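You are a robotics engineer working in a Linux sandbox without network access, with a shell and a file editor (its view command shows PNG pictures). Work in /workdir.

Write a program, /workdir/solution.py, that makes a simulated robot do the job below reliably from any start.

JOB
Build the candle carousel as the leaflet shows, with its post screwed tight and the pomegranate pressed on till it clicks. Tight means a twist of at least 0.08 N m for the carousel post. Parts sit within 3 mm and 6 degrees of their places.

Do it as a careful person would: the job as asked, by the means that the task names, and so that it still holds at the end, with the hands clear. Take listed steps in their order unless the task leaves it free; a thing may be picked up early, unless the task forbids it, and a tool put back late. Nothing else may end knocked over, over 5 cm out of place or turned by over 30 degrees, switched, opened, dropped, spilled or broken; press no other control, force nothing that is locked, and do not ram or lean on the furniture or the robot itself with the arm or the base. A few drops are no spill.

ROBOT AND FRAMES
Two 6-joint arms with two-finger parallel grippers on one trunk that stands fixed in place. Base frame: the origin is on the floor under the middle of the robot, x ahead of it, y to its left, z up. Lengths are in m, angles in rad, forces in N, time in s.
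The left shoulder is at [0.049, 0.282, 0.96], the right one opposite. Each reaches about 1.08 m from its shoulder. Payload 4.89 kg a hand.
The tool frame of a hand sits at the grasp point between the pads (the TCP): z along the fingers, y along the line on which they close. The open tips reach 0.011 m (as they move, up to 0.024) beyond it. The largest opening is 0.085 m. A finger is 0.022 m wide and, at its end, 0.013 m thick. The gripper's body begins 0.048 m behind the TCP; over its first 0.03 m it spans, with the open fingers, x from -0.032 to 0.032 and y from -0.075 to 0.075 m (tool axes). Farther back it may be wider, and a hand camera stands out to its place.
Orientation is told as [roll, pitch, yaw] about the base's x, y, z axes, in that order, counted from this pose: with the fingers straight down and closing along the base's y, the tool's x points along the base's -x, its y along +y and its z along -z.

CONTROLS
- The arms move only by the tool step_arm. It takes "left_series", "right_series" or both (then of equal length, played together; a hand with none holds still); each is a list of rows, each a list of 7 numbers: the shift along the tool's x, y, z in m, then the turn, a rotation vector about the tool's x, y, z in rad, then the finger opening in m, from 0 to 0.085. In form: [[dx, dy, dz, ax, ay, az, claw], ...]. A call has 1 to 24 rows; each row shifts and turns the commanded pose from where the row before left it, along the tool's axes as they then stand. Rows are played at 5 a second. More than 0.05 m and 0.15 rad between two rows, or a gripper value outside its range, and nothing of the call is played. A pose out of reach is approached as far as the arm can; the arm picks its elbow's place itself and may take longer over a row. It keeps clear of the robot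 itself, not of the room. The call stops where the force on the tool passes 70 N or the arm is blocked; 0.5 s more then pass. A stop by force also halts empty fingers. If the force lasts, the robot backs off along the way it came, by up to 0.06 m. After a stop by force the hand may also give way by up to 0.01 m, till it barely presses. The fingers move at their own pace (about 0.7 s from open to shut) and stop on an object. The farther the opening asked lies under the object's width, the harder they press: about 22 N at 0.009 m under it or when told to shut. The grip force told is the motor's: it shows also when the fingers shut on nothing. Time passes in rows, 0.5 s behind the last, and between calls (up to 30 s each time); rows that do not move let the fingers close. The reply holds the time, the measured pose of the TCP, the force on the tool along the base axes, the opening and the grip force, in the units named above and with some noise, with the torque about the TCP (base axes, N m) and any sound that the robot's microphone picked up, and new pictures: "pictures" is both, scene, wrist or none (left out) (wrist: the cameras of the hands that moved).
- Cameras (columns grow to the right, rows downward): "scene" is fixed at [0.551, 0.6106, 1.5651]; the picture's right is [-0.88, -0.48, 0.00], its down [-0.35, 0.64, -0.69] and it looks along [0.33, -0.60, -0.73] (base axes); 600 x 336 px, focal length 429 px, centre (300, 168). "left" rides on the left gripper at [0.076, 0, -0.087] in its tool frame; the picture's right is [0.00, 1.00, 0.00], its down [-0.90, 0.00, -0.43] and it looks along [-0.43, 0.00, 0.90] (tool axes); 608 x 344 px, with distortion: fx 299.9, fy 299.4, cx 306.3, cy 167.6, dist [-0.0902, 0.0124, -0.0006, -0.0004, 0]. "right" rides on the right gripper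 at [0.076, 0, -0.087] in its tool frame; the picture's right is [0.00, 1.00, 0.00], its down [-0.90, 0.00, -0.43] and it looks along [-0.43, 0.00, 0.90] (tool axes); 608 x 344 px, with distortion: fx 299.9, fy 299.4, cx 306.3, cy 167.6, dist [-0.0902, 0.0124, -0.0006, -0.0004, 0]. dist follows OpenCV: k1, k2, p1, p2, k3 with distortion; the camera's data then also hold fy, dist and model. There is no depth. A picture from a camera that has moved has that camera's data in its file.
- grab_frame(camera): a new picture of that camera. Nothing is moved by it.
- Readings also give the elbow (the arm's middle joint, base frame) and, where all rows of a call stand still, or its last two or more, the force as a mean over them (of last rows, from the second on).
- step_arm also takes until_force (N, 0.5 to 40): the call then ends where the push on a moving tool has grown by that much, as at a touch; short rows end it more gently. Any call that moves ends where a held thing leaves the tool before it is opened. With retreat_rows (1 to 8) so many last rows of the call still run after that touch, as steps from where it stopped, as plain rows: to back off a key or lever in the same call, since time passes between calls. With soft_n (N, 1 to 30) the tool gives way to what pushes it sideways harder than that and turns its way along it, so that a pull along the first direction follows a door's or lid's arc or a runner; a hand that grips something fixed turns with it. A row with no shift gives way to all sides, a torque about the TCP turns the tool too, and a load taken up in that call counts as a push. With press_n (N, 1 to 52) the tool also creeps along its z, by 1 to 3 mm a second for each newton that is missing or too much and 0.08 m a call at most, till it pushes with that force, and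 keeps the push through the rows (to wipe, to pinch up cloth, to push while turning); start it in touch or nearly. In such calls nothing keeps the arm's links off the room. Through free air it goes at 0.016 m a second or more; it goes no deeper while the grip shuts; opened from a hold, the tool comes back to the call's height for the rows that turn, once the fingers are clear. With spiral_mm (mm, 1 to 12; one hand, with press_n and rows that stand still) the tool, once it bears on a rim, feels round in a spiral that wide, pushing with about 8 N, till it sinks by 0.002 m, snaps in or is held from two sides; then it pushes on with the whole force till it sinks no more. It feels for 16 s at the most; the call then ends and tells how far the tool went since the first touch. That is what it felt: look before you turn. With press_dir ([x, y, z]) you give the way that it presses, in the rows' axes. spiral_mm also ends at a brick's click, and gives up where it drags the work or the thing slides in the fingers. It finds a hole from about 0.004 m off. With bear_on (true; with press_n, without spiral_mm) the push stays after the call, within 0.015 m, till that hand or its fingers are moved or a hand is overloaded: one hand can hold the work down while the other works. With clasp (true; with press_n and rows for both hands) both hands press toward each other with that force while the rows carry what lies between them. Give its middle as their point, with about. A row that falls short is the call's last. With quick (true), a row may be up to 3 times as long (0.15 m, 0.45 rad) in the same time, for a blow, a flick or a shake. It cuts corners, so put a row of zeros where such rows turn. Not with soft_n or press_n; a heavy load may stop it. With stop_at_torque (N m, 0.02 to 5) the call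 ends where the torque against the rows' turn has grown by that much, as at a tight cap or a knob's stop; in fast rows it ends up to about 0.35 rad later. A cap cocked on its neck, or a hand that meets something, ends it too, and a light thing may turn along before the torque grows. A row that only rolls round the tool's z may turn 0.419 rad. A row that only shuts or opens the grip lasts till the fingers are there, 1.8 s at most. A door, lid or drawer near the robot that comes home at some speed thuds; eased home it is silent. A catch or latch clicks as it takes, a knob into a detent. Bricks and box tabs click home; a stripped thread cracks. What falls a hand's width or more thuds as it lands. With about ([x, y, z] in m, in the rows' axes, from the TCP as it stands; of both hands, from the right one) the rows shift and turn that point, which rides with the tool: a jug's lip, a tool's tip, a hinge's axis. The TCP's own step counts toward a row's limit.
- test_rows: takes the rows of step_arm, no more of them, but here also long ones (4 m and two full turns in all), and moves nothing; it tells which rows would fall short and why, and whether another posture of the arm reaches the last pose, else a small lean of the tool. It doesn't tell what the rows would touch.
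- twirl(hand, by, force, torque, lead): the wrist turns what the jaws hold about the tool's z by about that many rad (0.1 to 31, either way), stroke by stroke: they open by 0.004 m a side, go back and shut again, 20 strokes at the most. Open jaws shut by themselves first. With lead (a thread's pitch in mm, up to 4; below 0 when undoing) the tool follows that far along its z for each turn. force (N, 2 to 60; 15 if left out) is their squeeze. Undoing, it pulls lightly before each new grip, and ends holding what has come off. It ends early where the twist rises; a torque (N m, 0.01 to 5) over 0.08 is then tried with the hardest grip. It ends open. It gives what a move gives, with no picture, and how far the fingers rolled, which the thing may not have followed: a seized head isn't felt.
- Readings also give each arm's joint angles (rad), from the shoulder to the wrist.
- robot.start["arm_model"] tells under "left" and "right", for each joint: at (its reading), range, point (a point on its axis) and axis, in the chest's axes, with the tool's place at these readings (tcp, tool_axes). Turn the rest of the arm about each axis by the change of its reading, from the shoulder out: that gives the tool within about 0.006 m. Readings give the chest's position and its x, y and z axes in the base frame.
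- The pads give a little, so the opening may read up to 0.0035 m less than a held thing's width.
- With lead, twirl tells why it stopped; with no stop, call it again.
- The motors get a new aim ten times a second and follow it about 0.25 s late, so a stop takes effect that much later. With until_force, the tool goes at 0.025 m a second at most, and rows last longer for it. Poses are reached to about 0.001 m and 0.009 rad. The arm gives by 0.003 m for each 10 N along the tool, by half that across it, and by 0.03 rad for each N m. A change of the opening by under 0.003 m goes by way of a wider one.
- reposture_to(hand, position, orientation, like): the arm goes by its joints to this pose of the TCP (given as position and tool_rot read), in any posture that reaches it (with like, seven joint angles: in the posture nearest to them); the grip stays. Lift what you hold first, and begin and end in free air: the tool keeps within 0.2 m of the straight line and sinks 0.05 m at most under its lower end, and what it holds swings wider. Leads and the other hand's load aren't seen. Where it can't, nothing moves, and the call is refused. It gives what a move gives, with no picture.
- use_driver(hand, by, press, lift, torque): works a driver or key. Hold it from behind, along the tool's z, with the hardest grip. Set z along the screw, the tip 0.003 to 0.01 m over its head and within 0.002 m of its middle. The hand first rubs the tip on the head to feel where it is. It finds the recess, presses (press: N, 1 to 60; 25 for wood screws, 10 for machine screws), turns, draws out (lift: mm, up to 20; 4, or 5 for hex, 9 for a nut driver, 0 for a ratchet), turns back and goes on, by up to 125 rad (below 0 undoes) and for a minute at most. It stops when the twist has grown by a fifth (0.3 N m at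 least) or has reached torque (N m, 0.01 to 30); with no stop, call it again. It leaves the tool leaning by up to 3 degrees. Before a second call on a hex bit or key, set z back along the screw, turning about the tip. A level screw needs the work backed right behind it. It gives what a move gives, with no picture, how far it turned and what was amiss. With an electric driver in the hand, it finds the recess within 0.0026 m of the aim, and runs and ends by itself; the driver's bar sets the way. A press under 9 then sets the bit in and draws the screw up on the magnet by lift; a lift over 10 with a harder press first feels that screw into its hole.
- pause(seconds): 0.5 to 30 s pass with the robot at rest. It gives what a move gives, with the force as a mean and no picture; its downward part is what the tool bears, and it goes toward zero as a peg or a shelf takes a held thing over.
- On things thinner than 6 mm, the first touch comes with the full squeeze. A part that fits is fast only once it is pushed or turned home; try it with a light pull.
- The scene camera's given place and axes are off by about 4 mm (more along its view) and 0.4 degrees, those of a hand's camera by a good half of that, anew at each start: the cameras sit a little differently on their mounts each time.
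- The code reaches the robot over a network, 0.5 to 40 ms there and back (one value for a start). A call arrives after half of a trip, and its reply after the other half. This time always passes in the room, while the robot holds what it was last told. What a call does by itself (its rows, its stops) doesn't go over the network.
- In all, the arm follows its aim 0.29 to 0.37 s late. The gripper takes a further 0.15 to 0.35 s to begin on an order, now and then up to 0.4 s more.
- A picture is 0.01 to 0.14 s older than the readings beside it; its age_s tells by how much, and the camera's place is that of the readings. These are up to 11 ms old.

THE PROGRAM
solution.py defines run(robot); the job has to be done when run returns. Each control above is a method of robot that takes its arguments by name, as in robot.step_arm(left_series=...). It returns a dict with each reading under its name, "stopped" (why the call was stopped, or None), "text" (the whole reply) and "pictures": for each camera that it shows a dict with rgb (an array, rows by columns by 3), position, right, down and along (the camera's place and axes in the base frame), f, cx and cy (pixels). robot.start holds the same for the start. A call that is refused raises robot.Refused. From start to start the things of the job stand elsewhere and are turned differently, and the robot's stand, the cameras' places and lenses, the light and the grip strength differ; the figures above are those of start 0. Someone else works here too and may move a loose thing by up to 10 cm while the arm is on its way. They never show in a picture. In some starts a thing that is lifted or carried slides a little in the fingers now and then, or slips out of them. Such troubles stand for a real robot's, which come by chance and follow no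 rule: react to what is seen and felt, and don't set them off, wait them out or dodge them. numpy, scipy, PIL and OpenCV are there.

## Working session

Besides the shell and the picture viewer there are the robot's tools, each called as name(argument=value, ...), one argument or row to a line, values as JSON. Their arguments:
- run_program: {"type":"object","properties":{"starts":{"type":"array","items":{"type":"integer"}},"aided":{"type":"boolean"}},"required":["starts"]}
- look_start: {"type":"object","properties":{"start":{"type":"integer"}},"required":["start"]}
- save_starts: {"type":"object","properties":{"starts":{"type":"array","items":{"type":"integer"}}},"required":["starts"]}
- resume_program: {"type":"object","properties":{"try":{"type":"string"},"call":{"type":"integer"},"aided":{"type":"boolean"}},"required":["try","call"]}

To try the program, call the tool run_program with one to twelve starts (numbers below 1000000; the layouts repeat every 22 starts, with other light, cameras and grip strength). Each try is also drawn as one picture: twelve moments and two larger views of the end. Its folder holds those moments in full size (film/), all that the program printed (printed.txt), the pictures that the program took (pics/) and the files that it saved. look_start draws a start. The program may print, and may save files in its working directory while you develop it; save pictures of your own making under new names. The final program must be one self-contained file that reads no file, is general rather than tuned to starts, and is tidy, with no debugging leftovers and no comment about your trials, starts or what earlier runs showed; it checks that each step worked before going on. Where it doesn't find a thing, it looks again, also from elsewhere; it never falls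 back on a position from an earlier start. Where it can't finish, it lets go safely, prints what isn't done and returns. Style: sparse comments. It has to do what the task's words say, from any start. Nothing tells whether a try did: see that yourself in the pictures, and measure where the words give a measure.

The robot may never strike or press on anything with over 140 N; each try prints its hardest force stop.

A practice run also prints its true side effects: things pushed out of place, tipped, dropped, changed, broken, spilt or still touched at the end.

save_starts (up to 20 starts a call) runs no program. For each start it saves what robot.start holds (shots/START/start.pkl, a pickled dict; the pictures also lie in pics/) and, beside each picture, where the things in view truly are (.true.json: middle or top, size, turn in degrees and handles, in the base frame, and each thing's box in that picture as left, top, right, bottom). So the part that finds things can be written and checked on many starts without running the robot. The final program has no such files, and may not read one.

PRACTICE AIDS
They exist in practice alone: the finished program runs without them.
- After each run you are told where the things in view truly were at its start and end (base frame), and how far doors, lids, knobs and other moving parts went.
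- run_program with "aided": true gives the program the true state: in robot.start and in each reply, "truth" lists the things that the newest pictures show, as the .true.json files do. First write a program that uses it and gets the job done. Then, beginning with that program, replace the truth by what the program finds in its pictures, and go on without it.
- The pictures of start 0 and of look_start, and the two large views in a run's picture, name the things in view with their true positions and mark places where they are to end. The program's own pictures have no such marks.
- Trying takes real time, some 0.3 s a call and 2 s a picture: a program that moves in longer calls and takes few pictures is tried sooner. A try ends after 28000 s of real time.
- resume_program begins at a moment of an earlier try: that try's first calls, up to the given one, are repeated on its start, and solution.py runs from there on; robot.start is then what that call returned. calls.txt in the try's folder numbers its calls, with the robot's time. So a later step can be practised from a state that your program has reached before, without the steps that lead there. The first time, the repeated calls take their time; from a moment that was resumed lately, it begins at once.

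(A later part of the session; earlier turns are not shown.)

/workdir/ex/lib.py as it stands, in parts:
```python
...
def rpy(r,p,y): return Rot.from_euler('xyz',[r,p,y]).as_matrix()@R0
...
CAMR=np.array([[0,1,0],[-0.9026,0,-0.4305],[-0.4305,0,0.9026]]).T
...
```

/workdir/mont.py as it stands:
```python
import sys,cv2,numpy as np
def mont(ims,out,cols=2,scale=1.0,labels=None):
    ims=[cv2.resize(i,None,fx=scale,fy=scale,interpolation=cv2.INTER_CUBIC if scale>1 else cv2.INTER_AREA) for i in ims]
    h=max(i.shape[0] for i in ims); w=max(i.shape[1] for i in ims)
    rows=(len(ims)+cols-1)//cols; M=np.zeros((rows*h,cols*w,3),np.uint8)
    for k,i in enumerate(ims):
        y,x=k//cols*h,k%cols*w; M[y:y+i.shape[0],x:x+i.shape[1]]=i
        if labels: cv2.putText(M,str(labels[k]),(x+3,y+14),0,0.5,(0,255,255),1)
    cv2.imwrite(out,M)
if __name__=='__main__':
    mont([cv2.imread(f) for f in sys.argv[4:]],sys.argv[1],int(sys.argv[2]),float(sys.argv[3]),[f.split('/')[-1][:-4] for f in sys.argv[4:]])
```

```bash
cd /workdir; python3 -c "
import pickle,numpy as np
from mont import mont
L=pickle.load(open('runs/005_start5/log.pkl','rb'))
print([(i,l['tag']) for i,l in enumerate(L)])
S=[i for i,l in enumerate(L) if l['tag'] in('foot','hub','post','tea','fin')]
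S=[0,1,3,5,6,7,8,10,11,12,14,20,32,33,34]
mont([L[i]['pic']['rgb'][...,::-1] for i in S],'v.png',3,1,S)
S=list(range(21,32))+[35,37,38,39]
mont([L[i]['pic']['rgb'][...,::-1] for i in S],'v2.png',3,1,S)
"
```

```text
[(0, 'foot'), (1, 'foot'), (2, 'foot'), (3, 'foot'), (4, 'foot'), (5, 'foot'), (6, 'foot'), (7, 'hub'), (8, 'hub'), (9, 'hub'), (10, 'post'), (11, 'tea'), (12, 'tea'), (13, 'tea'), (14, 'foot'), (15, 'foot'), (16, 'foot'), (17, 'foot'), (18, 'foot'), (19, 'foot'), (20, 'foot'), (21, 'vane'), (22, 'vane'), (23, 'vane'), (24, 'vane'), (25, 'vane'), (26, 'vane'), (27, 'vane'), (28, 'vane'), (29, 'vane'), (30, 'vane'), (31, 'vane'), (32, 'fin'), (33, 'fin'), (34, 'post'), (35, 'claw'), (36, 'claw'), (37, 'claw'), (38, 'claw'), (39, 'claw'), (40, '')]
```

View /workdir/v.png

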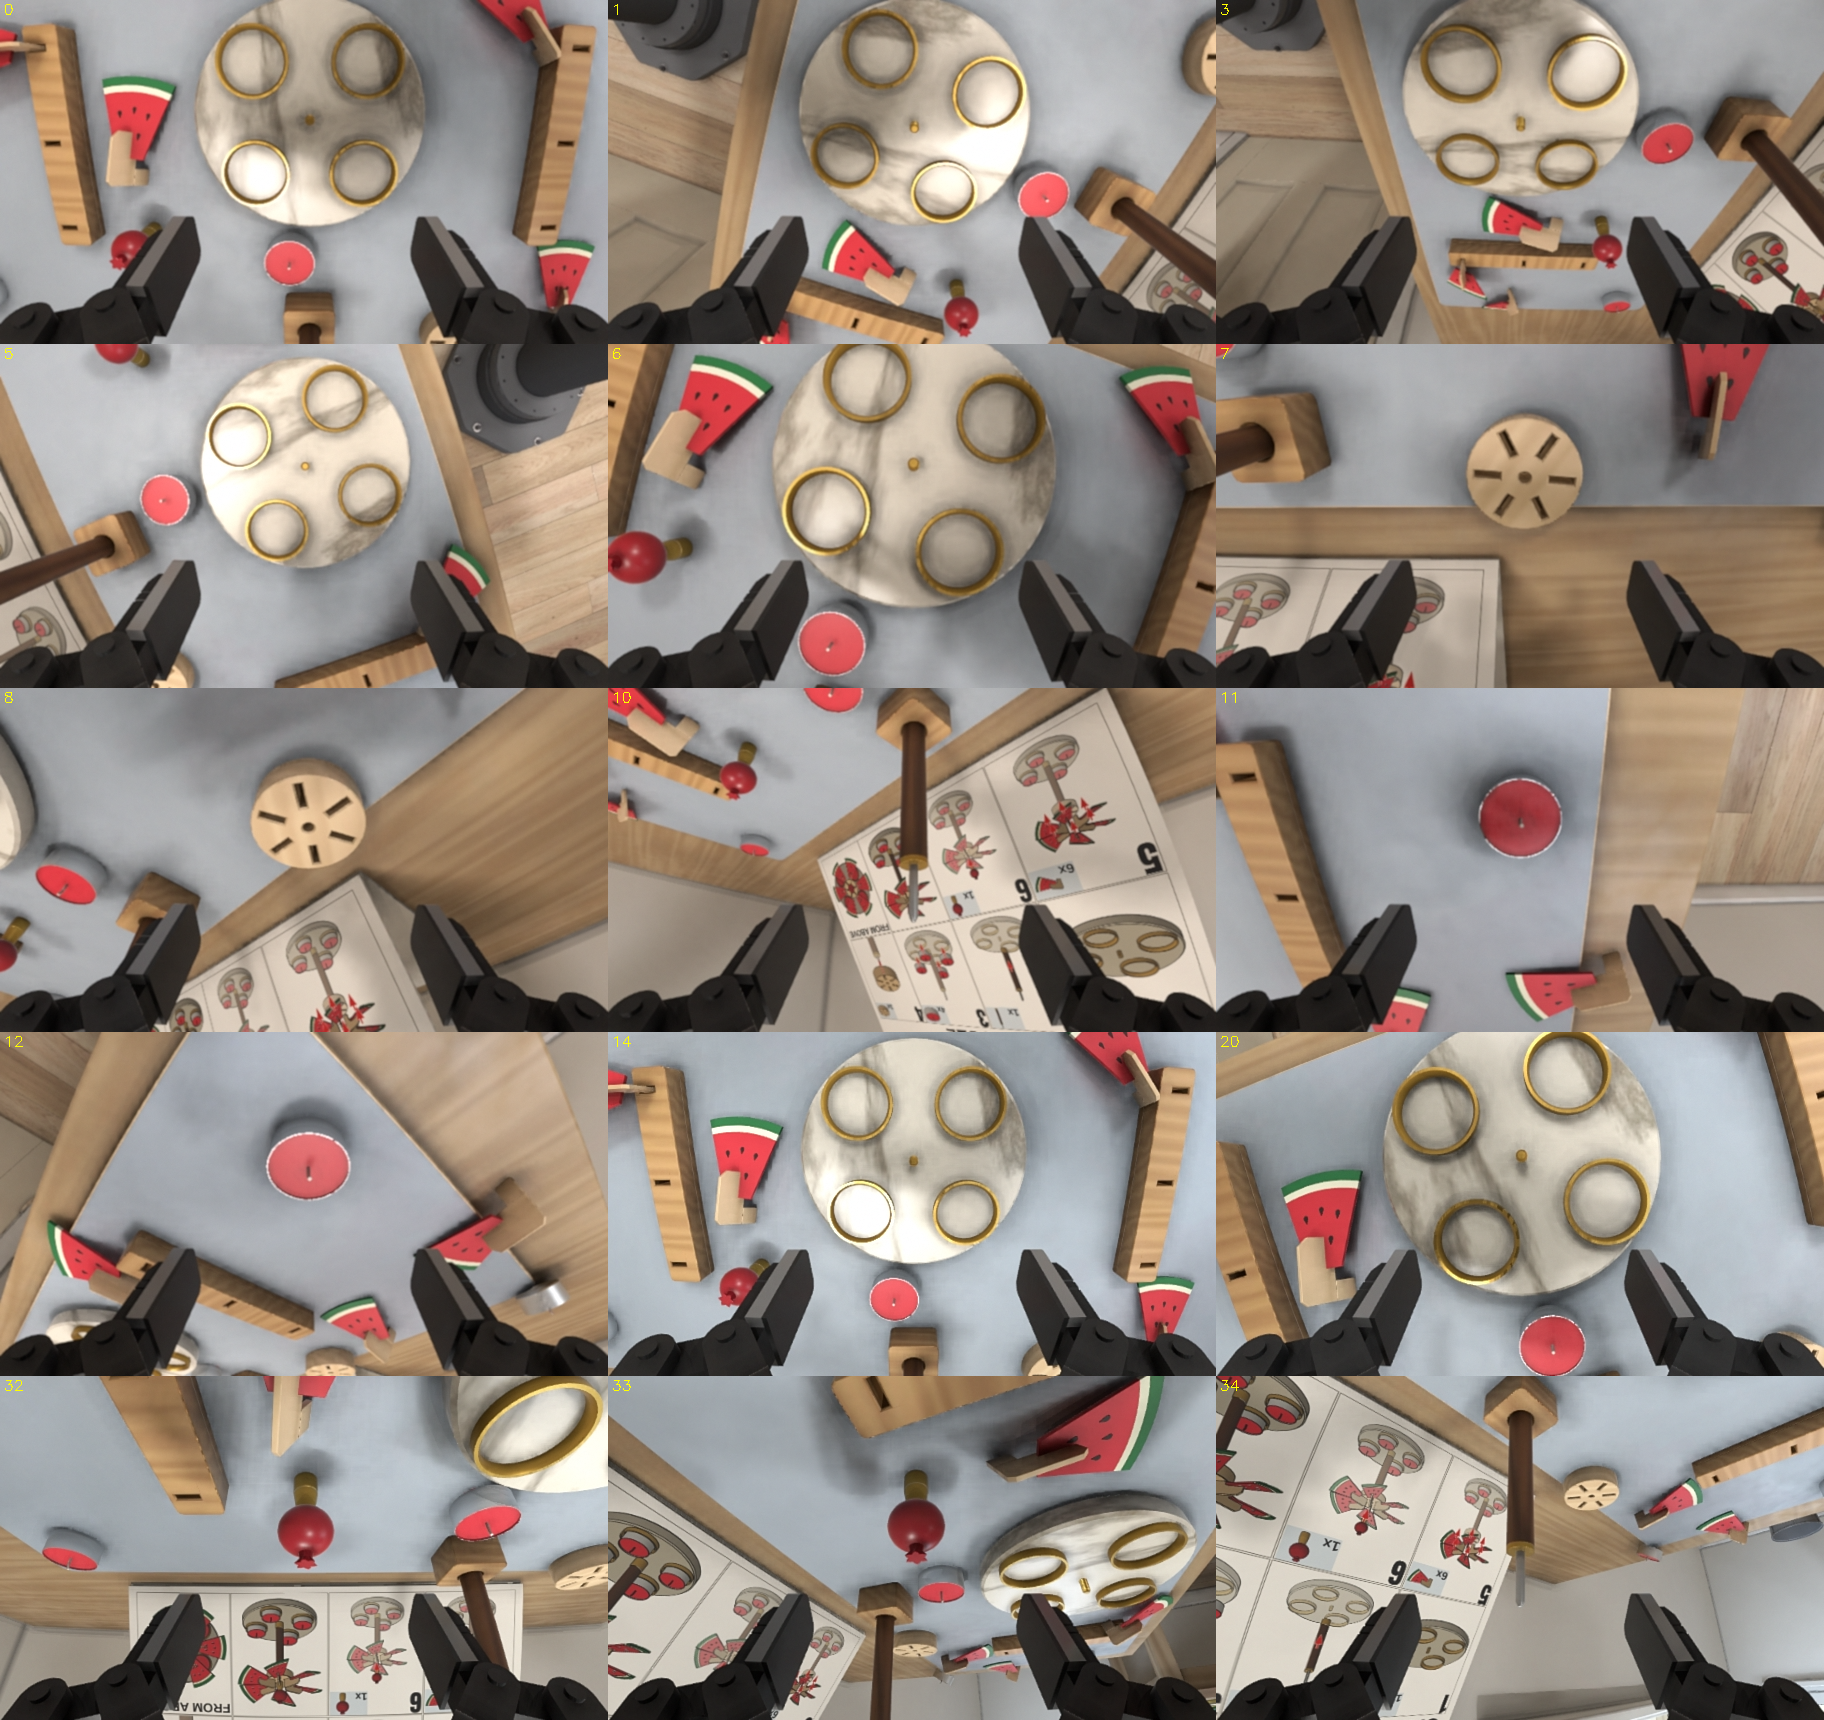

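View /workdir/v2.png

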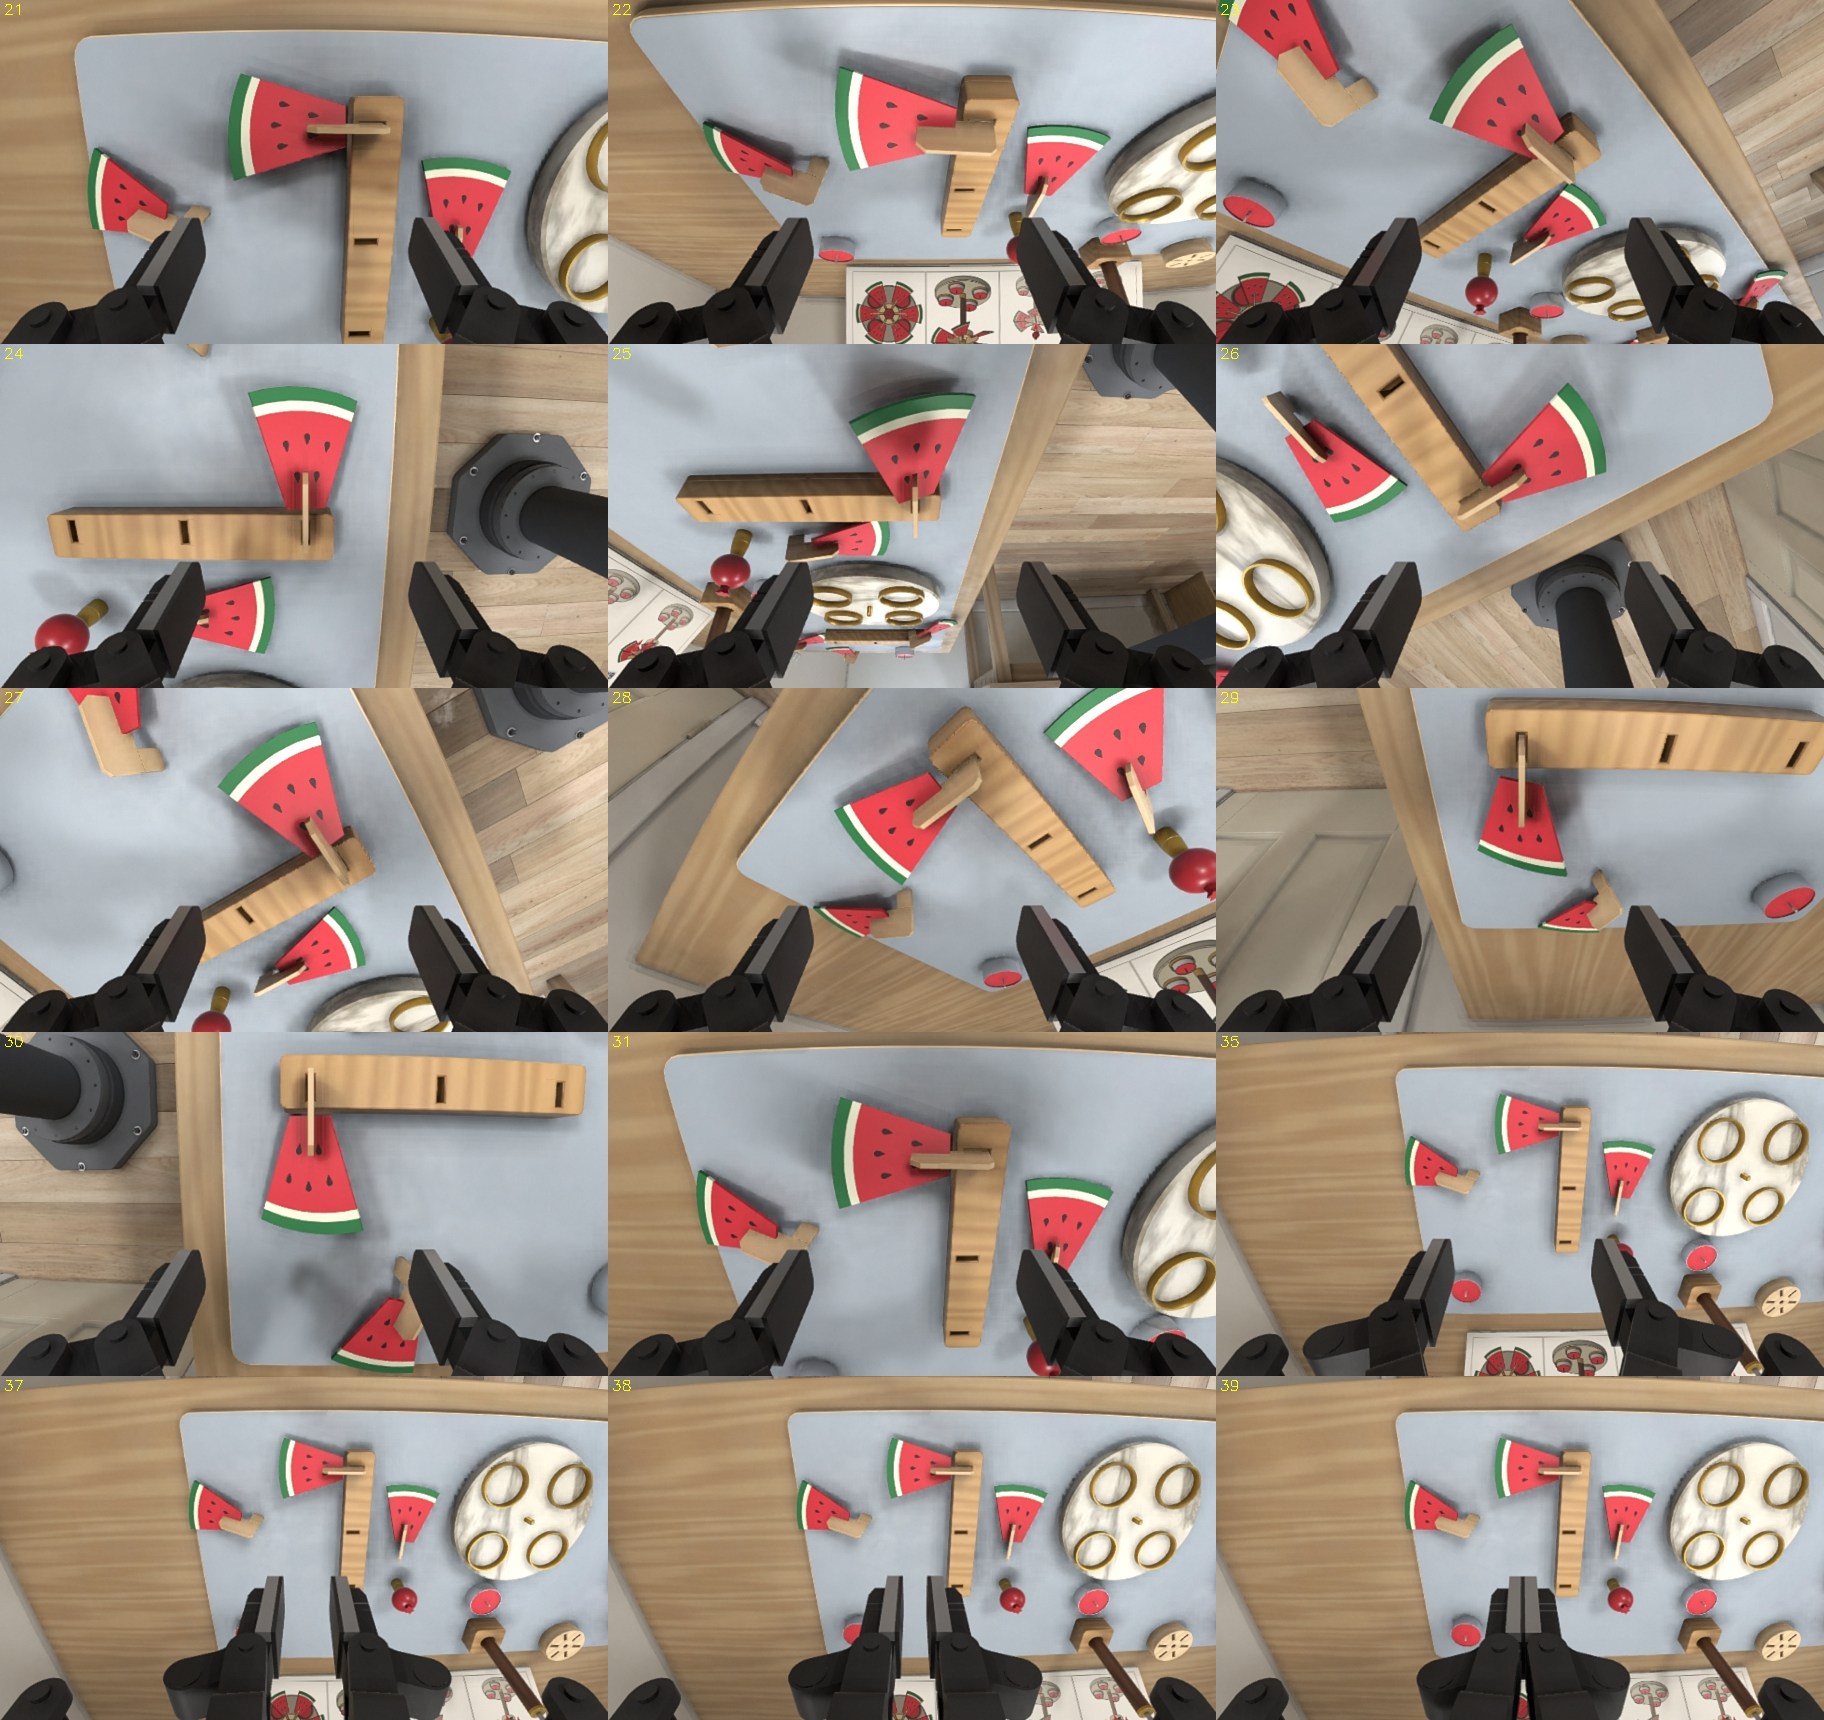

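```bash
cd /workdir; cat > ex/ba.py <<'E'
import pickle,numpy as np,cv2,sys
sys.path.insert(0,'/workdir/ex')
from lib import *
from scipy.optimize import least_squares
np.set_printoptions(precision=4,suppress=True,linewidth=160)
L=pickle.load(open('/workdir/runs/005_start5/log.pkl','rb'))
def camR(p):
    U,_,V=np.linalg.svd(np.array([p['right'],p['down'],p['along']]).T); return U@V
for h in('left','right'):
    M=[]
    for l in L:
        if l['cam']!=h: continue
        R=rpy(*l['read'][h+'_tool_rot']); p=np.array(l['read'][h+'_position'])
        M.append([*(R.T@(l['pic']['position']-p))*1000,*Rot.from_matrix(CAMR.T@R.T@camR(l['pic'])).as_rotvec()*1000])
        q=l['pic']
    print(h,np.mean(M,0),np.std(M,0),q['f'],q['fy'],q['cx'],q['cy'],q['dist'])
sift=cv2.SIFT_create(contrastThreshold=0.015)
V=[]
for l in L[:36]:
    p=l['pic']; g=cv2.cvtColor(p['rgb'],cv2.COLOR_RGB2GRAY)
    m=(cv2.erode(g,np.ones((9,9)))>-1).astype(np.uint8); m[205:,:215]=0; m[205:,400:]=0
    k,d=cv2.SIFT_create(contrastThreshold=0.015,enable_precise_upscale=True).detectAndCompute(g,m)
    K=np.array([[p['f'],0,p['cx']],[0,p['fy'],p['cy']],[0,0,1]])
    V.append(dict(h=l['cam'],px=np.array([a.pt for a in k]),K=K,dist=np.array(p['dist']),d=d,R=camR(p),c=p['position']))
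def rays(v,off=0):
    x=cv2.undistortPointsIter((v['px']+off)[:,None],v['K'],v['dist'],None,None,(3,20,1e-9))[:,0]; r=np.c_[x,np.ones(len(x))]; return r/np.linalg.norm(r,axis=1)[:,None]
for v in V: v['r']=rays(v)
pairs=[]
for i in range(len(V)):
  for j in range(i):
    ms=[a for a,b in cv2.BFMatcher().knnMatch(V[i]['d'],V[j]['d'],k=2) if a.distance<0.75*b.distance]
    if ms: pairs.append((i,j,np.array([m.queryIdx for m in ms]),np.array([m.trainIdx for m in ms])))
def res(x,keep=None):
    out=[]
    P=[]
    for v in V:
        e=x[:6] if v['h']=='left' else x[6:12]
        P.append((v['c']+v['R']@e[:3]*1e-3,v['R']@Rot.from_rotvec(e[3:]*1e-3).as_matrix()))
    for i,j,a,b in pairs:
        ra=V[i]['r'][a]@P[i][1].T; rb=V[j]['r'][b]@P[j][1].T; t=P[j][0]-P[i][0]
        na=np.cross(t,rb); nb=np.cross(t,ra)
        out.append((ra*na).sum(1)/np.sqrt((na**2).sum(1)+(nb**2).sum(1))*300)
    o=np.concatenate(out); return o if keep is None else o[keep]
x=np.zeros(12); r=res(x); keep=abs(r)<10; print(len(r),keep.sum(),np.median(abs(r[keep])))
for fs in(2,0.7,0.3):
    s=least_squares(res,x,args=(keep,),loss='cauchy',f_scale=fs); x=s.x
    print(x,np.median(abs(s.fun)))
print(np.sqrt(np.diag(np.linalg.inv(s.jac.T@s.jac)))*0.3)
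E
python3 ex/ba.py
```

```text
left [ 76.0035  -0.084  -86.8365   0.9008   1.2368   0.0981] [0.3294 0.327  0.2078 1.5197 1.1492 0.8648] 299.9 299.4 306.3 167.6 [-0.0902  0.0124 -0.0006 -0.0004  0.    ]
right [ 75.8043  -0.4074 -86.7396  -0.1269   1.2254   0.1131] [0.4443 0.4027 0.2122 1.4396 1.2076 0.8106] 299.9 299.4 306.3 167.6 [-0.0902  0.0124 -0.0006 -0.0004  0.    ]
17713 6945 0.8896539738691921
[ 0.7108 -0.1767  3.9404  0.2603 -2.8085 -2.0673 -0.0605 -1.3998  0.1417 -0.5945  1.6077  0.414 ] 0.493818882850768
[ 0.9358  0.0088  4.005   0.9847 -3.5809 -2.4813 -0.1128 -1.7314  0.1479 -1.9082  1.8632  0.285 ] 0.4867197012506467
[ 0.9239 -0.0278  4.0885  0.8353 -3.5175 -2.591  -0.1138 -1.8175  0.1456 -2.1727  1.9178  0.2319] 0.48696166545334113
[0.039  0.039  0.0744 0.1589 0.1583 0.2251 0.0252 0.0377 0.0612 0.1436 0.1107 0.1536]
```

```bash
cd /workdir; python3 - <<'E'
import pickle,numpy as np,cv2,json
from mont import mont
import matplotlib
E
python3 - <<'E'
import pickle,numpy as np,cv2,json
np.set_printoptions(precision=2,suppress=True,linewidth=170)
def proj(p,X):
    d=np.array(X)-p['position']; x,y=d@p['right']/(d@p['along']),d@p['down']/(d@p['along'])
    if 'dist' in p:
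        r=x*x+y*y; k=1+p['dist'][0]*r+p['dist'][1]*r*r; x*=k;y*=k
    return int(x*p['f']+p['cx']),int(y*p['f']+p['cy'])
for s in range(24):
    st=pickle.load(open(f'/workdir/shots/{s}/start.pkl','rb')); out=[]
    for c in('scene','left','right'):
        p=st['pictures'][c]; im=p['rgb'].astype(float)
        if s==21: continue
        P=[proj(p,[x,y,0.739]) for x in np.arange(0.69,0.9,0.02) for y in np.arange(-0.3,0.3,0.02)]
        C=np.array([im[v,u] for u,v in P if 0<=u<600 and 0<=v<336]); C=C[(C[:,2]>0.85*C[:,0])&(C.sum(1)>200)]
        m=np.median(C,0); out.append((m.round(),np.log([m[0]/m[1],m[1]/m[2]])))
    print(s,*[f'{a}{b}' for a,b in out],st['pictures']['left']['f'],st['pictures']['right']['f'],st['pictures']['left']['rgb'].shape,st['pictures']['scene']['f'],'dist' in st['pictures']['scene'])
L=pickle.load(open('/workdir/runs/005_start5/log.pkl','rb'))
im=L[32]['pic']['rgb'].astype(float)+4
for name,(i,u,v) in dict(fin=(32,295,150),sleeve=(32,305,110),ring=(32,540,92),ring2=(6,340,105),rack=(32,150,70),mat=(32,100,140),desk=(32,80,220),post=(34,305,100),stand=(34,285,35),pin=(34,304,210),collar=(34,304,172),wax=(11,300,120),wax2=(12,290,130),cup=(12,300,95),hub=(7,300,110),hubside=(8,305,78),flesh=(21,275,130),white=(21,248,130),green=(21,235,130),tab=(22,340,138),seed=(21,278,126),marble=(6,330,150)).items():
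    c=L[i]['pic']['rgb'][v,u].astype(float)+4; print(name,c-4,np.log([c[0]/c[1],c[1]/c[2]]))
E
```

```text
0 [163. 166. 168.][-0.02 -0.01] [143. 150. 154.][-0.05 -0.03] [207. 210. 211.][-0.01 -0.  ] 299.9 299.9 (344, 608, 3) 428.8 False
1 [156. 158. 157.][-0.01  0.01] [169. 179. 184.][-0.06 -0.03] [174. 173. 170.][0.01 0.02] 299.9 299.9 (344, 608, 3) 443.8 False
2 [169. 173. 176.][-0.02 -0.02] [185. 184. 180.][0.01 0.02] [190. 198. 203.][-0.04 -0.02] 299.9 299.9 (344, 608, 3) 449.9 False
3 [174. 172. 171.][0.01 0.01] [172. 170. 167.][0.01 0.02] [185. 185. 182.][0.   0.02] 299.9 299.9 (344, 608, 3) 461.6 False
4 [143. 152. 155.][-0.06 -0.02] [208. 215. 221.][-0.03 -0.03] [194. 200. 204.][-0.03 -0.02] 299.9 299.9 (344, 608, 3) 461.6 False
5 [177. 181. 185.][-0.02 -0.02] [174. 175. 178.][-0.01 -0.02] [184. 192. 198.][-0.04 -0.03] 299.9 299.9 (344, 608, 3) 461.6 False
6 [151. 157. 161.][-0.04 -0.03] [181. 184. 183.][-0.01  0.  ] [178. 186. 190.][-0.04 -0.02] 299.9 299.9 (344, 608, 3) 461.6 False
7 [165. 175. 179.][-0.06 -0.02] [170. 177. 186.][-0.04 -0.05] [166. 169. 174.][-0.02 -0.03] 299.9 299.9 (344, 608, 3) 426.1 False
8 [167. 167. 167.][0. 0.] [171. 176. 178.][-0.03 -0.01] [164. 175. 183.][-0.06 -0.04] 299.9 299.9 (344, 608, 3) 450.9 False
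9 [176. 180. 183.][-0.02 -0.02] [180. 183. 186.][-0.02 -0.02] [175. 180. 184.][-0.03 -0.02] 299.9 299.9 (344, 608, 3) 445.6 False
10 [173. 175. 177.][-0.01 -0.01] [166. 171. 168.][-0.03  0.02] [187. 186. 185.][0.01 0.01] 299.9 299.9 (344, 608, 3) 461.6 False
11 [158. 159. 159.][-0.01  0.  ] [170. 173. 177.][-0.02 -0.02] [177. 177. 175.][0.   0.01] 299.9 299.9 (344, 608, 3) 461.6 False
12 [137. 143. 143.][-0.04  0.  ] [160. 160. 158.][0.   0.01] [153. 156. 154.][-0.02  0.01] 299.9 299.9 (344, 608, 3) 355.9 False
13 [208. 222. 230.][-0.07 -0.04] [143. 143. 147.][ 0.   -0.03] [174. 176. 184.][-0.01 -0.04] 299.9 299.9 (344, 608, 3) 461.6 False
14 [170. 176. 179.][-0.03 -0.02] [155. 161. 162.][-0.04 -0.01] [167. 168. 168.][-0.01  0.  ] 299.9 299.9 (344, 608, 3) 461.6 False
15 [172. 177. 182.][-0.03 -0.03] [188. 194. 200.][-0.03 -0.03] [178. 183. 195.][-0.03 -0.06] 299.9 299.9 (344, 608, 3) 379.9 False
16 [174. 178. 180.][-0.02 -0.01] [186. 191. 194.][-0.03 -0.01] [162. 165. 164.][-0.02  0.01] 299.9 299.9 (344, 608, 3) 376.1 False
17 [138. 138. 138.][0. 0.] [153. 152. 154.][ 0.01 -0.01] [177. 185. 193.][-0.04 -0.04] 299.9 299.9 (344, 608, 3) 461.6 False
18 [177. 176. 176.][0.01 0.  ] [178. 183. 182.][-0.03  0.01] [162. 166. 166.][-0.03 -0.  ] 299.9 299.9 (344, 608, 3) 373.9 False
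19 [188. 192. 192.][-0.02  0.01] [186. 191. 192.][-0.03 -0.01] [185. 195. 199.][-0.05 -0.02] 299.9 299.9 (344, 608, 3) 461.6 False
20 [159. 166. 169.][-0.04 -0.02] [160. 159. 161.][ 0.01 -0.01] [190. 186. 187.][ 0.02 -0.01] 299.9 299.9 (344, 608, 3) 440.7 False
21 299.9 299.9 (344, 608, 3) 352.2 False
22 [162. 173. 177.][-0.07 -0.02] [174. 181. 184.][-0.04 -0.02] [194. 201. 210.][-0.04 -0.04] 299.9 299.9 (344, 608, 3) 445.6 False
23 [170. 176. 181.][-0.03 -0.03] [174. 182. 184.][-0.04 -0.01] [167. 174. 180.][-0.04 -0.03] 299.9 299.9 (344, 608, 3) 461.6 False
fin [140.  40.  44.] [ 1.19 -0.09]
sleeve [135. 109.  60.] [0.21 0.57]
ring [180. 146.  76.] [0.2  0.63]
ring2 [209. 194. 176.] [0.07 0.1 ]
rack [187. 145. 102.] [0.25 0.34]
mat [160. 167. 173.] [-0.04 -0.03]
desk [154. 125.  93.] [0.2  0.29]
post [78. 54. 38.] [0.35 0.32]
stand [197. 159. 112.] [0.21 0.34]
pin [112. 109. 104.] [0.03 0.05]
collar [109.  89.  49.] [0.19 0.56]
wax [141.  44.  49.] [ 1.11 -0.1 ]
wax2 [224. 106. 109.] [ 0.73 -0.03]
cup [110. 113. 117.] [-0.03 -0.03]
hub [108.  82.  55.] [0.26 0.38]
hubside [134. 111.  87.] [0.18 0.23]
flesh [191.  65.  71.] [ 1.04 -0.08]
white [241. 223. 199.] [0.08 0.11]
green [ 57. 115.  71.] [-0.67  0.46]
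tab [169. 134. 101.] [0.23 0.27]
seed [116.  53.  55.] [ 0.74 -0.03]
marble [198. 185. 167.] [0.07 0.1 ]Traceback (most recent call last):
  File "<stdin>", line 3, in <module>
ModuleNotFoundError: No module named 'matplotlib'
```

```bash
mkdir -p /workdir/src; cd /workdir; cat > src/a_base.py <<'E'
"""Builds the candle carousel: post, tealights, hub, vanes, pomegranate."""
import itertools

import cv2
import numpy as np
from scipy.ndimage import map_coordinates
from scipy.spatial import ConvexHull
from scipy.spatial.transform import Rotation

MM = 1e-3
X, Y, Z = np.eye(3)
HANDS = ("left", "right")


# ---------------------------------------------------------------- poses

def unit(v):
    v = np.asarray(v, float)
    return v / np.maximum(np.linalg.norm(v, axis=-1, keepdims=True), 1e-12)


def rot(v):
    return Rotation.from_rotvec(v).as_matrix()


def rotvec(R):
    return Rotation.from_matrix(R).as_rotvec()


def pose(p=(0, 0, 0), R=np.eye(3)):
    p, R = np.asarray(p, float), np.asarray(R, float)
    T = np.zeros(np.broadcast_shapes(p.shape[:-1], R.shape[:-2]) + (4, 4))
    T[..., :3, :3], T[..., :3, 3], T[..., 3, 3] = R, p, 1
    return T


def turn(v):
    return pose(R=rot(v))


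def inv(T):
    Rt = np.swapaxes(T[..., :3, :3], -1, -2)
    return pose(-(Rt @ T[..., :3, 3:])[..., 0], Rt)


def apply(T, points):
    """Points (N, 3) or one point carried by one pose or by a stack of poses."""
    points = np.asarray(points, float)
    if points.ndim == 1:
        return T[..., :3, :3] @ points + T[..., :3, 3]
    return points @ np.swapaxes(T[..., :3, :3], -1, -2) + T[..., None, :3, 3]


def align(a, b):
    """The least rotation that takes direction a to direction b."""
    axis = np.cross(a, b)
    angle = np.arctan2(np.linalg.norm(axis), np.dot(a, b))
    if np.linalg.norm(axis) < 1e-9:
        axis = np.cross(a, X if abs(a[0]) < 0.9 else Y)
    return rot(unit(axis) * angle)


def between(a, b):
    return np.arccos(np.clip(np.sum(unit(a) * unit(b), -1), -1, 1))


def gap(A, B):
    """Distance and angle between two poses."""
    return np.linalg.norm(A[:3, 3] - B[:3, 3]), np.linalg.norm(rotvec(A[:3, :3].T @ B[:3, :3]))


def blend(A, B, t):
    t = np.asarray(t, float)[:, None]
    return pose(A[:3, 3] + t * (B[:3, 3] - A[:3, 3]), A[:3, :3] @ rot(t * rotvec(A[:3, :3].T @ B[:3, :3])))


def circle(count):
    return np.arange(count) * 2 * np.pi / count

E
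cat > src/b_shape.py <<'E'

# ---------------------------------------------------------------- shapes (given in mm)

NONE, RED, GREEN, WHITE, WOOD, BRASS, WALNUT, METAL, DARK, MAT, OTHER = range(11)


def prism(outline, low, high, axis=2):
    outline = np.asarray(outline, float)
    return np.vstack([np.insert(outline, axis, level, axis=1) for level in (low, high)]) * MM


def box(x0, x1, y0, y1, z0, z1):
    return prism([(x0, y0), (x1, y0), (x1, y1), (x0, y1)], z0, z1)


def lathe(*profile, sides=32):
    a = circle(sides)
    grow = 1 + (np.pi / sides) ** 2 / 3
    return np.vstack([np.c_[grow * r * np.cos(a), grow * r * np.sin(a), np.full(sides, z)]
                      for r, z in profile]) * MM


class Shape:
    """Convex solids, each given as (corners, colour) or as (corners, colour, solid it is a hole in)."""

    def __init__(self, solids):
        self.solids = solids
        self.colour = np.array([s[1] for s in solids])
        self.holes = [(k, s[2]) for k, s in enumerate(solids) if len(s) > 2]
        self.corners = np.vstack([s[0] for s in solids])
        planes, ends, sides, self.first = [], [], [], []
        seen = 0
        for solid in solids:
            hull = ConvexHull(solid[0])
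            _, keep, face = np.unique(hull.equations.round(6) + 0.0, axis=0, return_index=True, return_inverse=True)
            face = face.ravel() + len(planes)
            self.first.append(len(planes))
            planes += list(hull.equations[keep])
            i, k = np.nonzero(face[:, None] < face[hull.neighbors])
            ends.append(np.c_[hull.simplices[i, (k + 1) % 3], hull.simplices[i, (k + 2) % 3]] + seen)
            sides.append(np.c_[face[i], face[hull.neighbors[i, k]]])
            seen += len(solid[0])
        self.planes, self.ends, self.sides = np.array(planes), np.vstack(ends), np.vstack(sides)
        normals = self.planes[self.sides, :3]
        self.sharp = between(normals[:, 0], normals[:, 1]) > 0.6
        self.centre = (self.corners.min(0) + self.corners.max(0)) / 2
        self.radius = np.linalg.norm(self.corners - self.centre, axis=1).max()

    def cast(self, origin, rays):
        """Distance and colour of what each ray meets first."""
        slope = (rays @ self.planes[:, :3].T).astype(np.float32)
        slope[np.abs(slope) < 1e-9] = 1e-9
        t = -(self.planes[:, :3] @ origin + self.planes[:, 3]).astype(np.float32) / slope
        enter = np.maximum.reduceat(np.where(slope < 0, t, -np.inf), self.first, axis=1)
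        leave = np.minimum.reduceat(np.where(slope > 0, t, np.inf), self.first, axis=1)
        colour = np.tile(self.colour, (len(rays), 1))
        for hole, solid in self.holes:
            inside = (enter[:, hole] <= enter[:, solid]) & (enter[:, solid] < leave[:, hole])
            enter[inside, solid] = leave[inside, hole]
            colour[inside, solid] = self.colour[hole]
            enter[:, hole] = np.inf
        enter[(enter >= leave) | (enter < 0)] = np.inf
        nearest, every = enter.argmin(1), np.arange(len(rays))
        distance = enter[every, nearest]
        return distance, np.where(np.isfinite(distance), colour[every, nearest], NONE)

    def outline(self, origin, spacing):
        """Points along the creases and the silhouette, as corner pairs and fractions."""
        front = (self.planes[:, :3] @ origin + self.planes[:, 3] > 0)[self.sides]
        ends = self.ends[(front[:, 0] != front[:, 1]) | (front[:, 0] & self.sharp)]
        length = np.linalg.norm(self.corners[ends[:, 0]] - self.corners[ends[:, 1]], axis=1)
        total = np.cumsum(length)
        marks = np.arange(spacing / 2, total[-1], spacing)
        edge = np.searchsorted(total, marks)
        return ends[edge], (1 - (total[edge] - marks) / length[edge])[:, None]

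E
cat > src/d_vision.py <<'E'

# ---------------------------------------------------------------- pictures

def ramp(v, low, high):
    return np.clip((v - low) / (high - low), 0, 1)


def colour_maps(rgb):
    """How well each pixel suits each colour class, from 0 to 1."""
    log = np.log(cv2.GaussianBlur(rgb, (0, 0), 0.6) + 4)
    a, b = log[..., 0] - log[..., 1], log[..., 1] - log[..., 2]
    light = log.max(-1)
    plain = ramp(np.abs(a), 0.2, 0.1) * ramp(np.abs(b), 0.24, 0.14)
    maps = np.ones((11,) + a.shape, np.float32)
    maps[RED] = ramp(a - 1.2 * np.maximum(b, 0), 0.17, 0.42) * ramp(a, 0.22, 0.4)
    maps[GREEN] = ramp(-a, 0.08, 0.25) * ramp(b, -0.02, 0.12)
    maps[WHITE] = ramp(np.abs(a), 0.22, 0.1) * ramp(b, 0.33, 0.2) * ramp(b, -0.06, 0.02) * ramp(light, 4.0, 4.5)
    maps[BRASS] = ramp(b - np.maximum(a, 0.05), 0.13, 0.28) * ramp(a, -0.12, -0.02)
    maps[WOOD] = ramp(a + b, 0.13, 0.27) * ramp(a, 0.0, 0.08) * ramp(b, 0.03, 0.12) * ramp(a - b, 0.3, 0.15)
    maps[WALNUT] = ramp(a, 0.14, 0.26) * ramp(b, 0.03, 0.15) * ramp(a - b, 0.42, 0.25) * ramp(light, 5.05, 4.75)
    maps[METAL] = plain
    maps[MAT] = ramp(a + b, 0.16, 0.06) * ramp(a + b, -0.35, -0.25) * ramp(np.abs(a), 0.22, 0.14) * ramp(light, 3.9, 4.4)
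    around = cv2.morphologyEx(light, cv2.MORPH_CLOSE, np.ones((13, 13), np.uint8))
    maps[DARK] = ramp(around - light, 0.1, 0.35)
    return maps


class View:
    """A picture with its camera; `cover` lists (shape, pose) of what may stand in front."""

    def __init__(self, picture, mount=np.eye(4), cover=()):
        self.rgb = np.asarray(picture["rgb"], np.float32)
        u, _, v = np.linalg.svd(np.array([picture[k] for k in ("right", "down", "along")]).T)
        self.given = pose(picture["position"], u @ v)
        self.T = self.given @ mount
        self.focal = np.array([picture["f"], picture.get("fy", picture["f"])])
        self.middle = np.array([picture["cx"], picture["cy"]]) + PIXEL
        self.lens = np.array(picture.get("dist", np.zeros(5)), float)
        self.size = np.array(self.rgb.shape[1::-1])
        self.cover = list(cover)
        self.maps = colour_maps(self.rgb)

    @property
    def eye(self):
        return self.T[:3, 3]

    def distort(self, q):
        k1, k2, p1, p2, k3 = self.lens
        x, y = q[..., 0], q[..., 1]
        r = np.minimum(x * x + y * y, 2.5)
        k = 1 + r * (k1 + r * (k2 + r * k3))
        return np.stack([x * k + 2 * p1 * x * y + p2 * (r + 2 * x * x),
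                         y * k + p1 * (r + 2 * y * y) + 2 * p2 * x * y], -1)

    def project(self, points):
        q = (points - self.eye) @ self.T[:3, :3]
        return self.distort(np.clip(q[..., :2] / np.maximum(q[..., 2:], 1e-4), -3, 3)) * self.focal + self.middle

    def rays(self, pixels):
        goal = (np.asarray(pixels, float) - self.middle) / self.focal
        q = goal.copy()
        for _ in range(6):
            q += goal - self.distort(q)
        return unit(np.concatenate([q, np.ones(q.shape[:-1] + (1,))], -1)) @ self.T[:3, :3].T

    def onto(self, pixels, height):
        rays = self.rays(pixels)
        return self.eye + rays * (height - self.eye[2]) / np.minimum(rays[..., 2:], -1e-3)

    def inside(self, pixels, margin=0):
        return ((pixels >= margin) & (pixels <= self.size - 1 - margin)).all(-1)

    def sample(self, pixels):
        flat = pixels.reshape(-1, 2).T[::-1]
        planes = [map_coordinates(self.rgb[..., c], flat, order=1, mode="nearest") for c in range(3)]
        return np.stack(planes, -1).reshape(pixels.shape[:-1] + (3,))

    def suits(self, colour, pixels):
        u, v = np.moveaxis(np.clip(pixels + 0.5, 0, self.size - 1).astype(int), -1, 0)
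        return self.maps[colour, v, u]

    def cast(self, shape, T, rays):
        return shape.cast(apply(inv(T), self.eye), rays @ T[:3, :3])

    def covered(self, rays, distance):
        hidden = np.zeros(len(rays), bool)
        for shape, T in self.cover:
            to = apply(T, shape.centre) - self.eye
            near = ~hidden & (np.linalg.norm(np.cross(rays, to), axis=1) < shape.radius)
            if near.any():
                hidden[near] = self.cast(shape, T, rays[near])[0] < distance[near]
        return hidden


def match_edges(view, shape, T, reach, step=4.0):
    """Pairs the visible edges of a shape with the edges found within `reach` pixels of them."""
    origin = apply(inv(T), view.eye)
    ends, t = shape.outline(origin, step * np.linalg.norm(origin - shape.centre) / view.focal[0])
    a, b = shape.corners[ends[:, 0]], shape.corners[ends[:, 1]]
    points = a + t * (b - a)
    at = view.project(apply(T, points))
    along = view.project(apply(T, points + 1e-4 * unit(b - a))) - at
    distance = np.linalg.norm(points - origin, axis=1)
    keep = view.inside(at, 3) & (np.linalg.norm(along, axis=1) * distance > 2.5e-5 * view.focal[0])
    ends, t, points, at, along, distance = (v[keep] for v in (ends, t, points, at, unit(along), distance))
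    if not len(at):
        return None
    normal = along[:, ::-1] * (1, -1)
    probes = view.rays(at[:, None] + normal[:, None] * np.array([-2, -0.15, 0.15, 2])[:, None]).reshape(-1, 3)
    depth, colour = (v.reshape(-1, 4) for v in view.cast(shape, T, probes))
    keep = (np.abs(depth[:, 1:3] - distance[:, None]).min(1) < 0.7 * MM)
    keep &= (colour[:, 0] == colour[:, 1]) & (colour[:, 2] == colour[:, 3]) & (colour != OTHER).all(1)
    keep &= (colour[:, 1] != colour[:, 2])
    keep &= ~view.covered(probes, np.repeat(distance, 4)).reshape(-1, 4).any(1)
    if keep.sum() < 3:
        return None
    ends, t, points, at, along, normal, colour = (v[keep] for v in (ends, t, points, at, along, normal, colour))

    offsets = np.arange(-reach - 2, reach + 2.1, 0.5)
    line = at[:, None] + normal[:, None] * offsets[:, None]
    profile = sum(view.sample(line + k * along[:, None]) for k in (-1, 0, 1)) / 3
    change = np.linalg.norm(profile[:, 6:-2] - profile[:, 2:-6], axis=-1)
    one, other = colour[:, 1:2], colour[:, 2:3]
    score = change / (change + 12)
    for own, facing, beside in ((one, other, line[:, :-8]), (other, one, line[:, 8:])):
        fits = np.where(own == NONE, 1 - 0.7 * view.suits(facing, beside), view.suits(own, beside))
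        score = score * (0.1 + 0.9 * fits)
    peak = (change >= np.roll(change, 1, 1)) & (change >= np.roll(change, -1, 1))
    peak[:, [0, -1]] = False
    offsets = offsets[4:-4]
    best = np.clip((peak * score * np.exp(-0.5 * (offsets / reach) ** 2)).argmax(1), 1, len(offsets) - 2)
    every = np.arange(len(at))
    left, top, right = (change[every, best + k] for k in (-1, 0, 1))
    shift = offsets[best] + 0.5 * np.clip((right - left) / np.maximum(2 * (2 * top - left - right), 1e-3), -1, 1)
    return dict(view=view, ends=ends, t=t, points=points, normal=normal, found=at + normal * shift[:, None],
                weight=(peak * score)[every, best], colour=colour[:, 1:3])


def misfit(match, points):
    return ((match["view"].project(points) - match["found"]) * match["normal"]).sum(-1)


def robust_step(residuals, count, weight, width, stiffness):
    """Gauss-Newton with Cauchy weights; `stiffness` ties each unknown to zero."""
    r = residuals(np.zeros(count))
    J = np.stack([(residuals(1e-5 * e) - r) / 1e-5 for e in np.eye(count)], 1)
    x = np.zeros(count)
    for _ in range(4):
        w = weight / (1 + ((r + J @ x) / width) ** 2)
        x = -np.linalg.solve((J.T * w) @ J + np.diag(stiffness), (J.T * w) @ r)
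    return x

E
cat > src/c_parts.py <<'E'
PIXEL = np.array([-0.5, -0.5])
E
cat > ex/dev.py <<'E'
import sys,pickle,glob,time,json
sys.path.insert(0,'/workdir')
for _f in sorted(glob.glob('/workdir/src/[a-y]_*.py')): exec(compile(open(_f).read(),_f,'exec'))
from mont import mont
np.set_printoptions(precision=3,suppress=True,linewidth=170)
def draw(view,shape,T,size=170,zoom=3.5,reach=2):
    c=view.project(apply(T,shape.centre)); x0,y0=(c-size/2).round().astype(int)
    M=np.array([[zoom,0,-x0*zoom],[0,zoom,-y0*zoom]],float)
    im=cv2.warpAffine(view.rgb[...,::-1].astype(np.uint8),M,(int(size*zoom),)*2,flags=cv2.INTER_CUBIC)
    m=match_edges(view,shape,T,reach,3.0)
    if m:
        P=view.project(apply(T,m['points'])); r=misfit(m,apply(T,m['points']))
        for p,w,e in zip(P,m['weight'],r):
            cv2.circle(im,tuple(((p-(x0,y0))*zoom*16).round().astype(int)),18,(255,0,0) if w<0.15 else (0,255,255) if abs(e)>0.6 else (0,255,0),-1,cv2.LINE_AA,4)
    return im
E
cat > ex/geom.py <<'E'
exec(open('/workdir/ex/dev.py').read())
def vane_solids(p):
    th,x0,x1,H,c,tw,tl,zb,beta,xb,xa,half,r1,r2,r3,tb,xt,rs,s1,s2,s3,s4,s5=p
    tab=prism([(x0,0),(x1,0),(x1,H-c),(x1-c,H),(x0+c,H),(x0,H-c)],-th/2,th/2,1)
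    ten=box(x0,x0+tw,-th/2,th/2,-tl,0.01)
    B=pose((0,0,zb*MM),rot(X*beta*0.01)); half*=0.01
    def sector(r,k):
        a=np.linspace(-1,1,11)*(half-k*1e-4); w=(xb-xa)*np.tan(half)-k*0.01
        ex=xa+r*np.cos(half); ey=r*np.sin(half)-k*0.01
        yy=np.linspace(-1,1,11)*ey; R=r+rs
        return apply(B,prism([(xb+k*0.01,w),(xb+k*0.01,-w),*zip(ex+np.sqrt(R*R-yy*yy)-np.sqrt(R*R-ey*ey),yy)],-tb/2+k*0.01,tb/2-k*0.01))
    return [(tab,WOOD),(ten,WOOD),(sector(r1,0),RED),(sector(r2,1),WHITE),(sector(r3,2),GREEN)]
def joint(views,build,p,T,free,cams,rounds=(6,4,3,2,2,2),verbose=True):
    p=np.array(p,float); T=list(T)
    for reach in rounds:
        sh=Shape(build(p)); ms=[(k,match_edges(v,sh,T[k],reach,3)) for k,v in views]; ms=[(k,m) for k,m in ms if m]
        n=6*len(T)
        def res(x):
            q=p.copy(); q[free]+=x[n:n+len(free)]*1000; C=np.vstack([s[0] for s in build(q)]); out=[]
            for i,(k,m) in enumerate(ms):
                a,b=C[m['ends'][:,0]],C[m['ends'][:,1]]; P=apply(T[k]@pose(x[6*k:6*k+3],rot(x[6*k+3:6*k+6])),a+m['t']*(b-a))
                v=m['view']; T0=v.T
                if cams: e=x[n+len(free):].reshape(-1,6)[v.cam]; v.T=T0@pose(e[:3],rot(e[3:]))
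                out.append(misfit(m,P)); v.T=T0
            return np.concatenate(out)
        w=np.concatenate([m['weight'] for k,m in ms])
        st=[1e3]*3+[1]*3; x=robust_step(res,n+len(free)+6*cams,w,reach/4,st*len(T)+[1e5]*len(free)+([1e5]*3+[3e4]*3)*cams)
        r=res(x); p[free]+=x[n:n+len(free)]*1000
        T=[T[k]@pose(x[6*k:6*k+3],rot(x[6*k+3:6*k+6])) for k in range(len(T))]
        if cams:
            for v in {id(v):v for k,v in views}.values(): e=x[n+len(free):].reshape(-1,6)[v.cam]; v.T=v.T@pose(e[:3],rot(e[3:]))
        if verbose: print(reach,len(r),'med',np.median(abs(r[w>0.2])).round(3),(w>0.2).mean().round(2))
    return p,T
E
cat > ex/g1.py <<'E'
exec(open('/workdir/ex/geom.py').read())
L=pickle.load(open('/workdir/runs/005_start5/log.pkl','rb'))
V=[View(L[i]['pic'],pose([-0.0001,-0.0018,0.0001],rot([-0.002,0.002,0]))) for i in range(21,32)]
def tri(obs):
    A=np.zeros((3,3));b=np.zeros(3)
    for i,u in obs:
        v=V[i-21]; d=v.rays(u); P=np.eye(3)-np.outer(d,d); A+=P;b+=P@v.eye
    return np.linalg.solve(A,b)
for n,o in dict(g1=[(21,(241,74)),(22,(232,68)),(24,(357,58)),(30,(262,186))],g2=[(21,(234,180)),(22,(242,170)),(24,(248,49)),(30,(362,199))],tabo=[(21,(310,130)),(22,(313,151)),(24,(305,131)),(30,(311,122))],tabi=[(21,(388,130)),(22,(386,153)),(24,(305,200)),(30,(311,37))],in1=[(24,(324,165)),(30,(292,83))],in2=[(24,(286,163)),(30,(330,83))]).items(): print(n,tri(o)*1000)
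E
python3 ex/g1.py
```

```text
g1 [ 654.243 -220.037  748.98 ]
g2 [ 705.397 -221.695  769.016]
tabo [ 680.394 -184.975  775.812]
tabi [ 680.271 -150.827  776.633]
in1 [ 671.647 -168.744  770.239]
in2 [ 689.944 -167.186  759.14 ]
```

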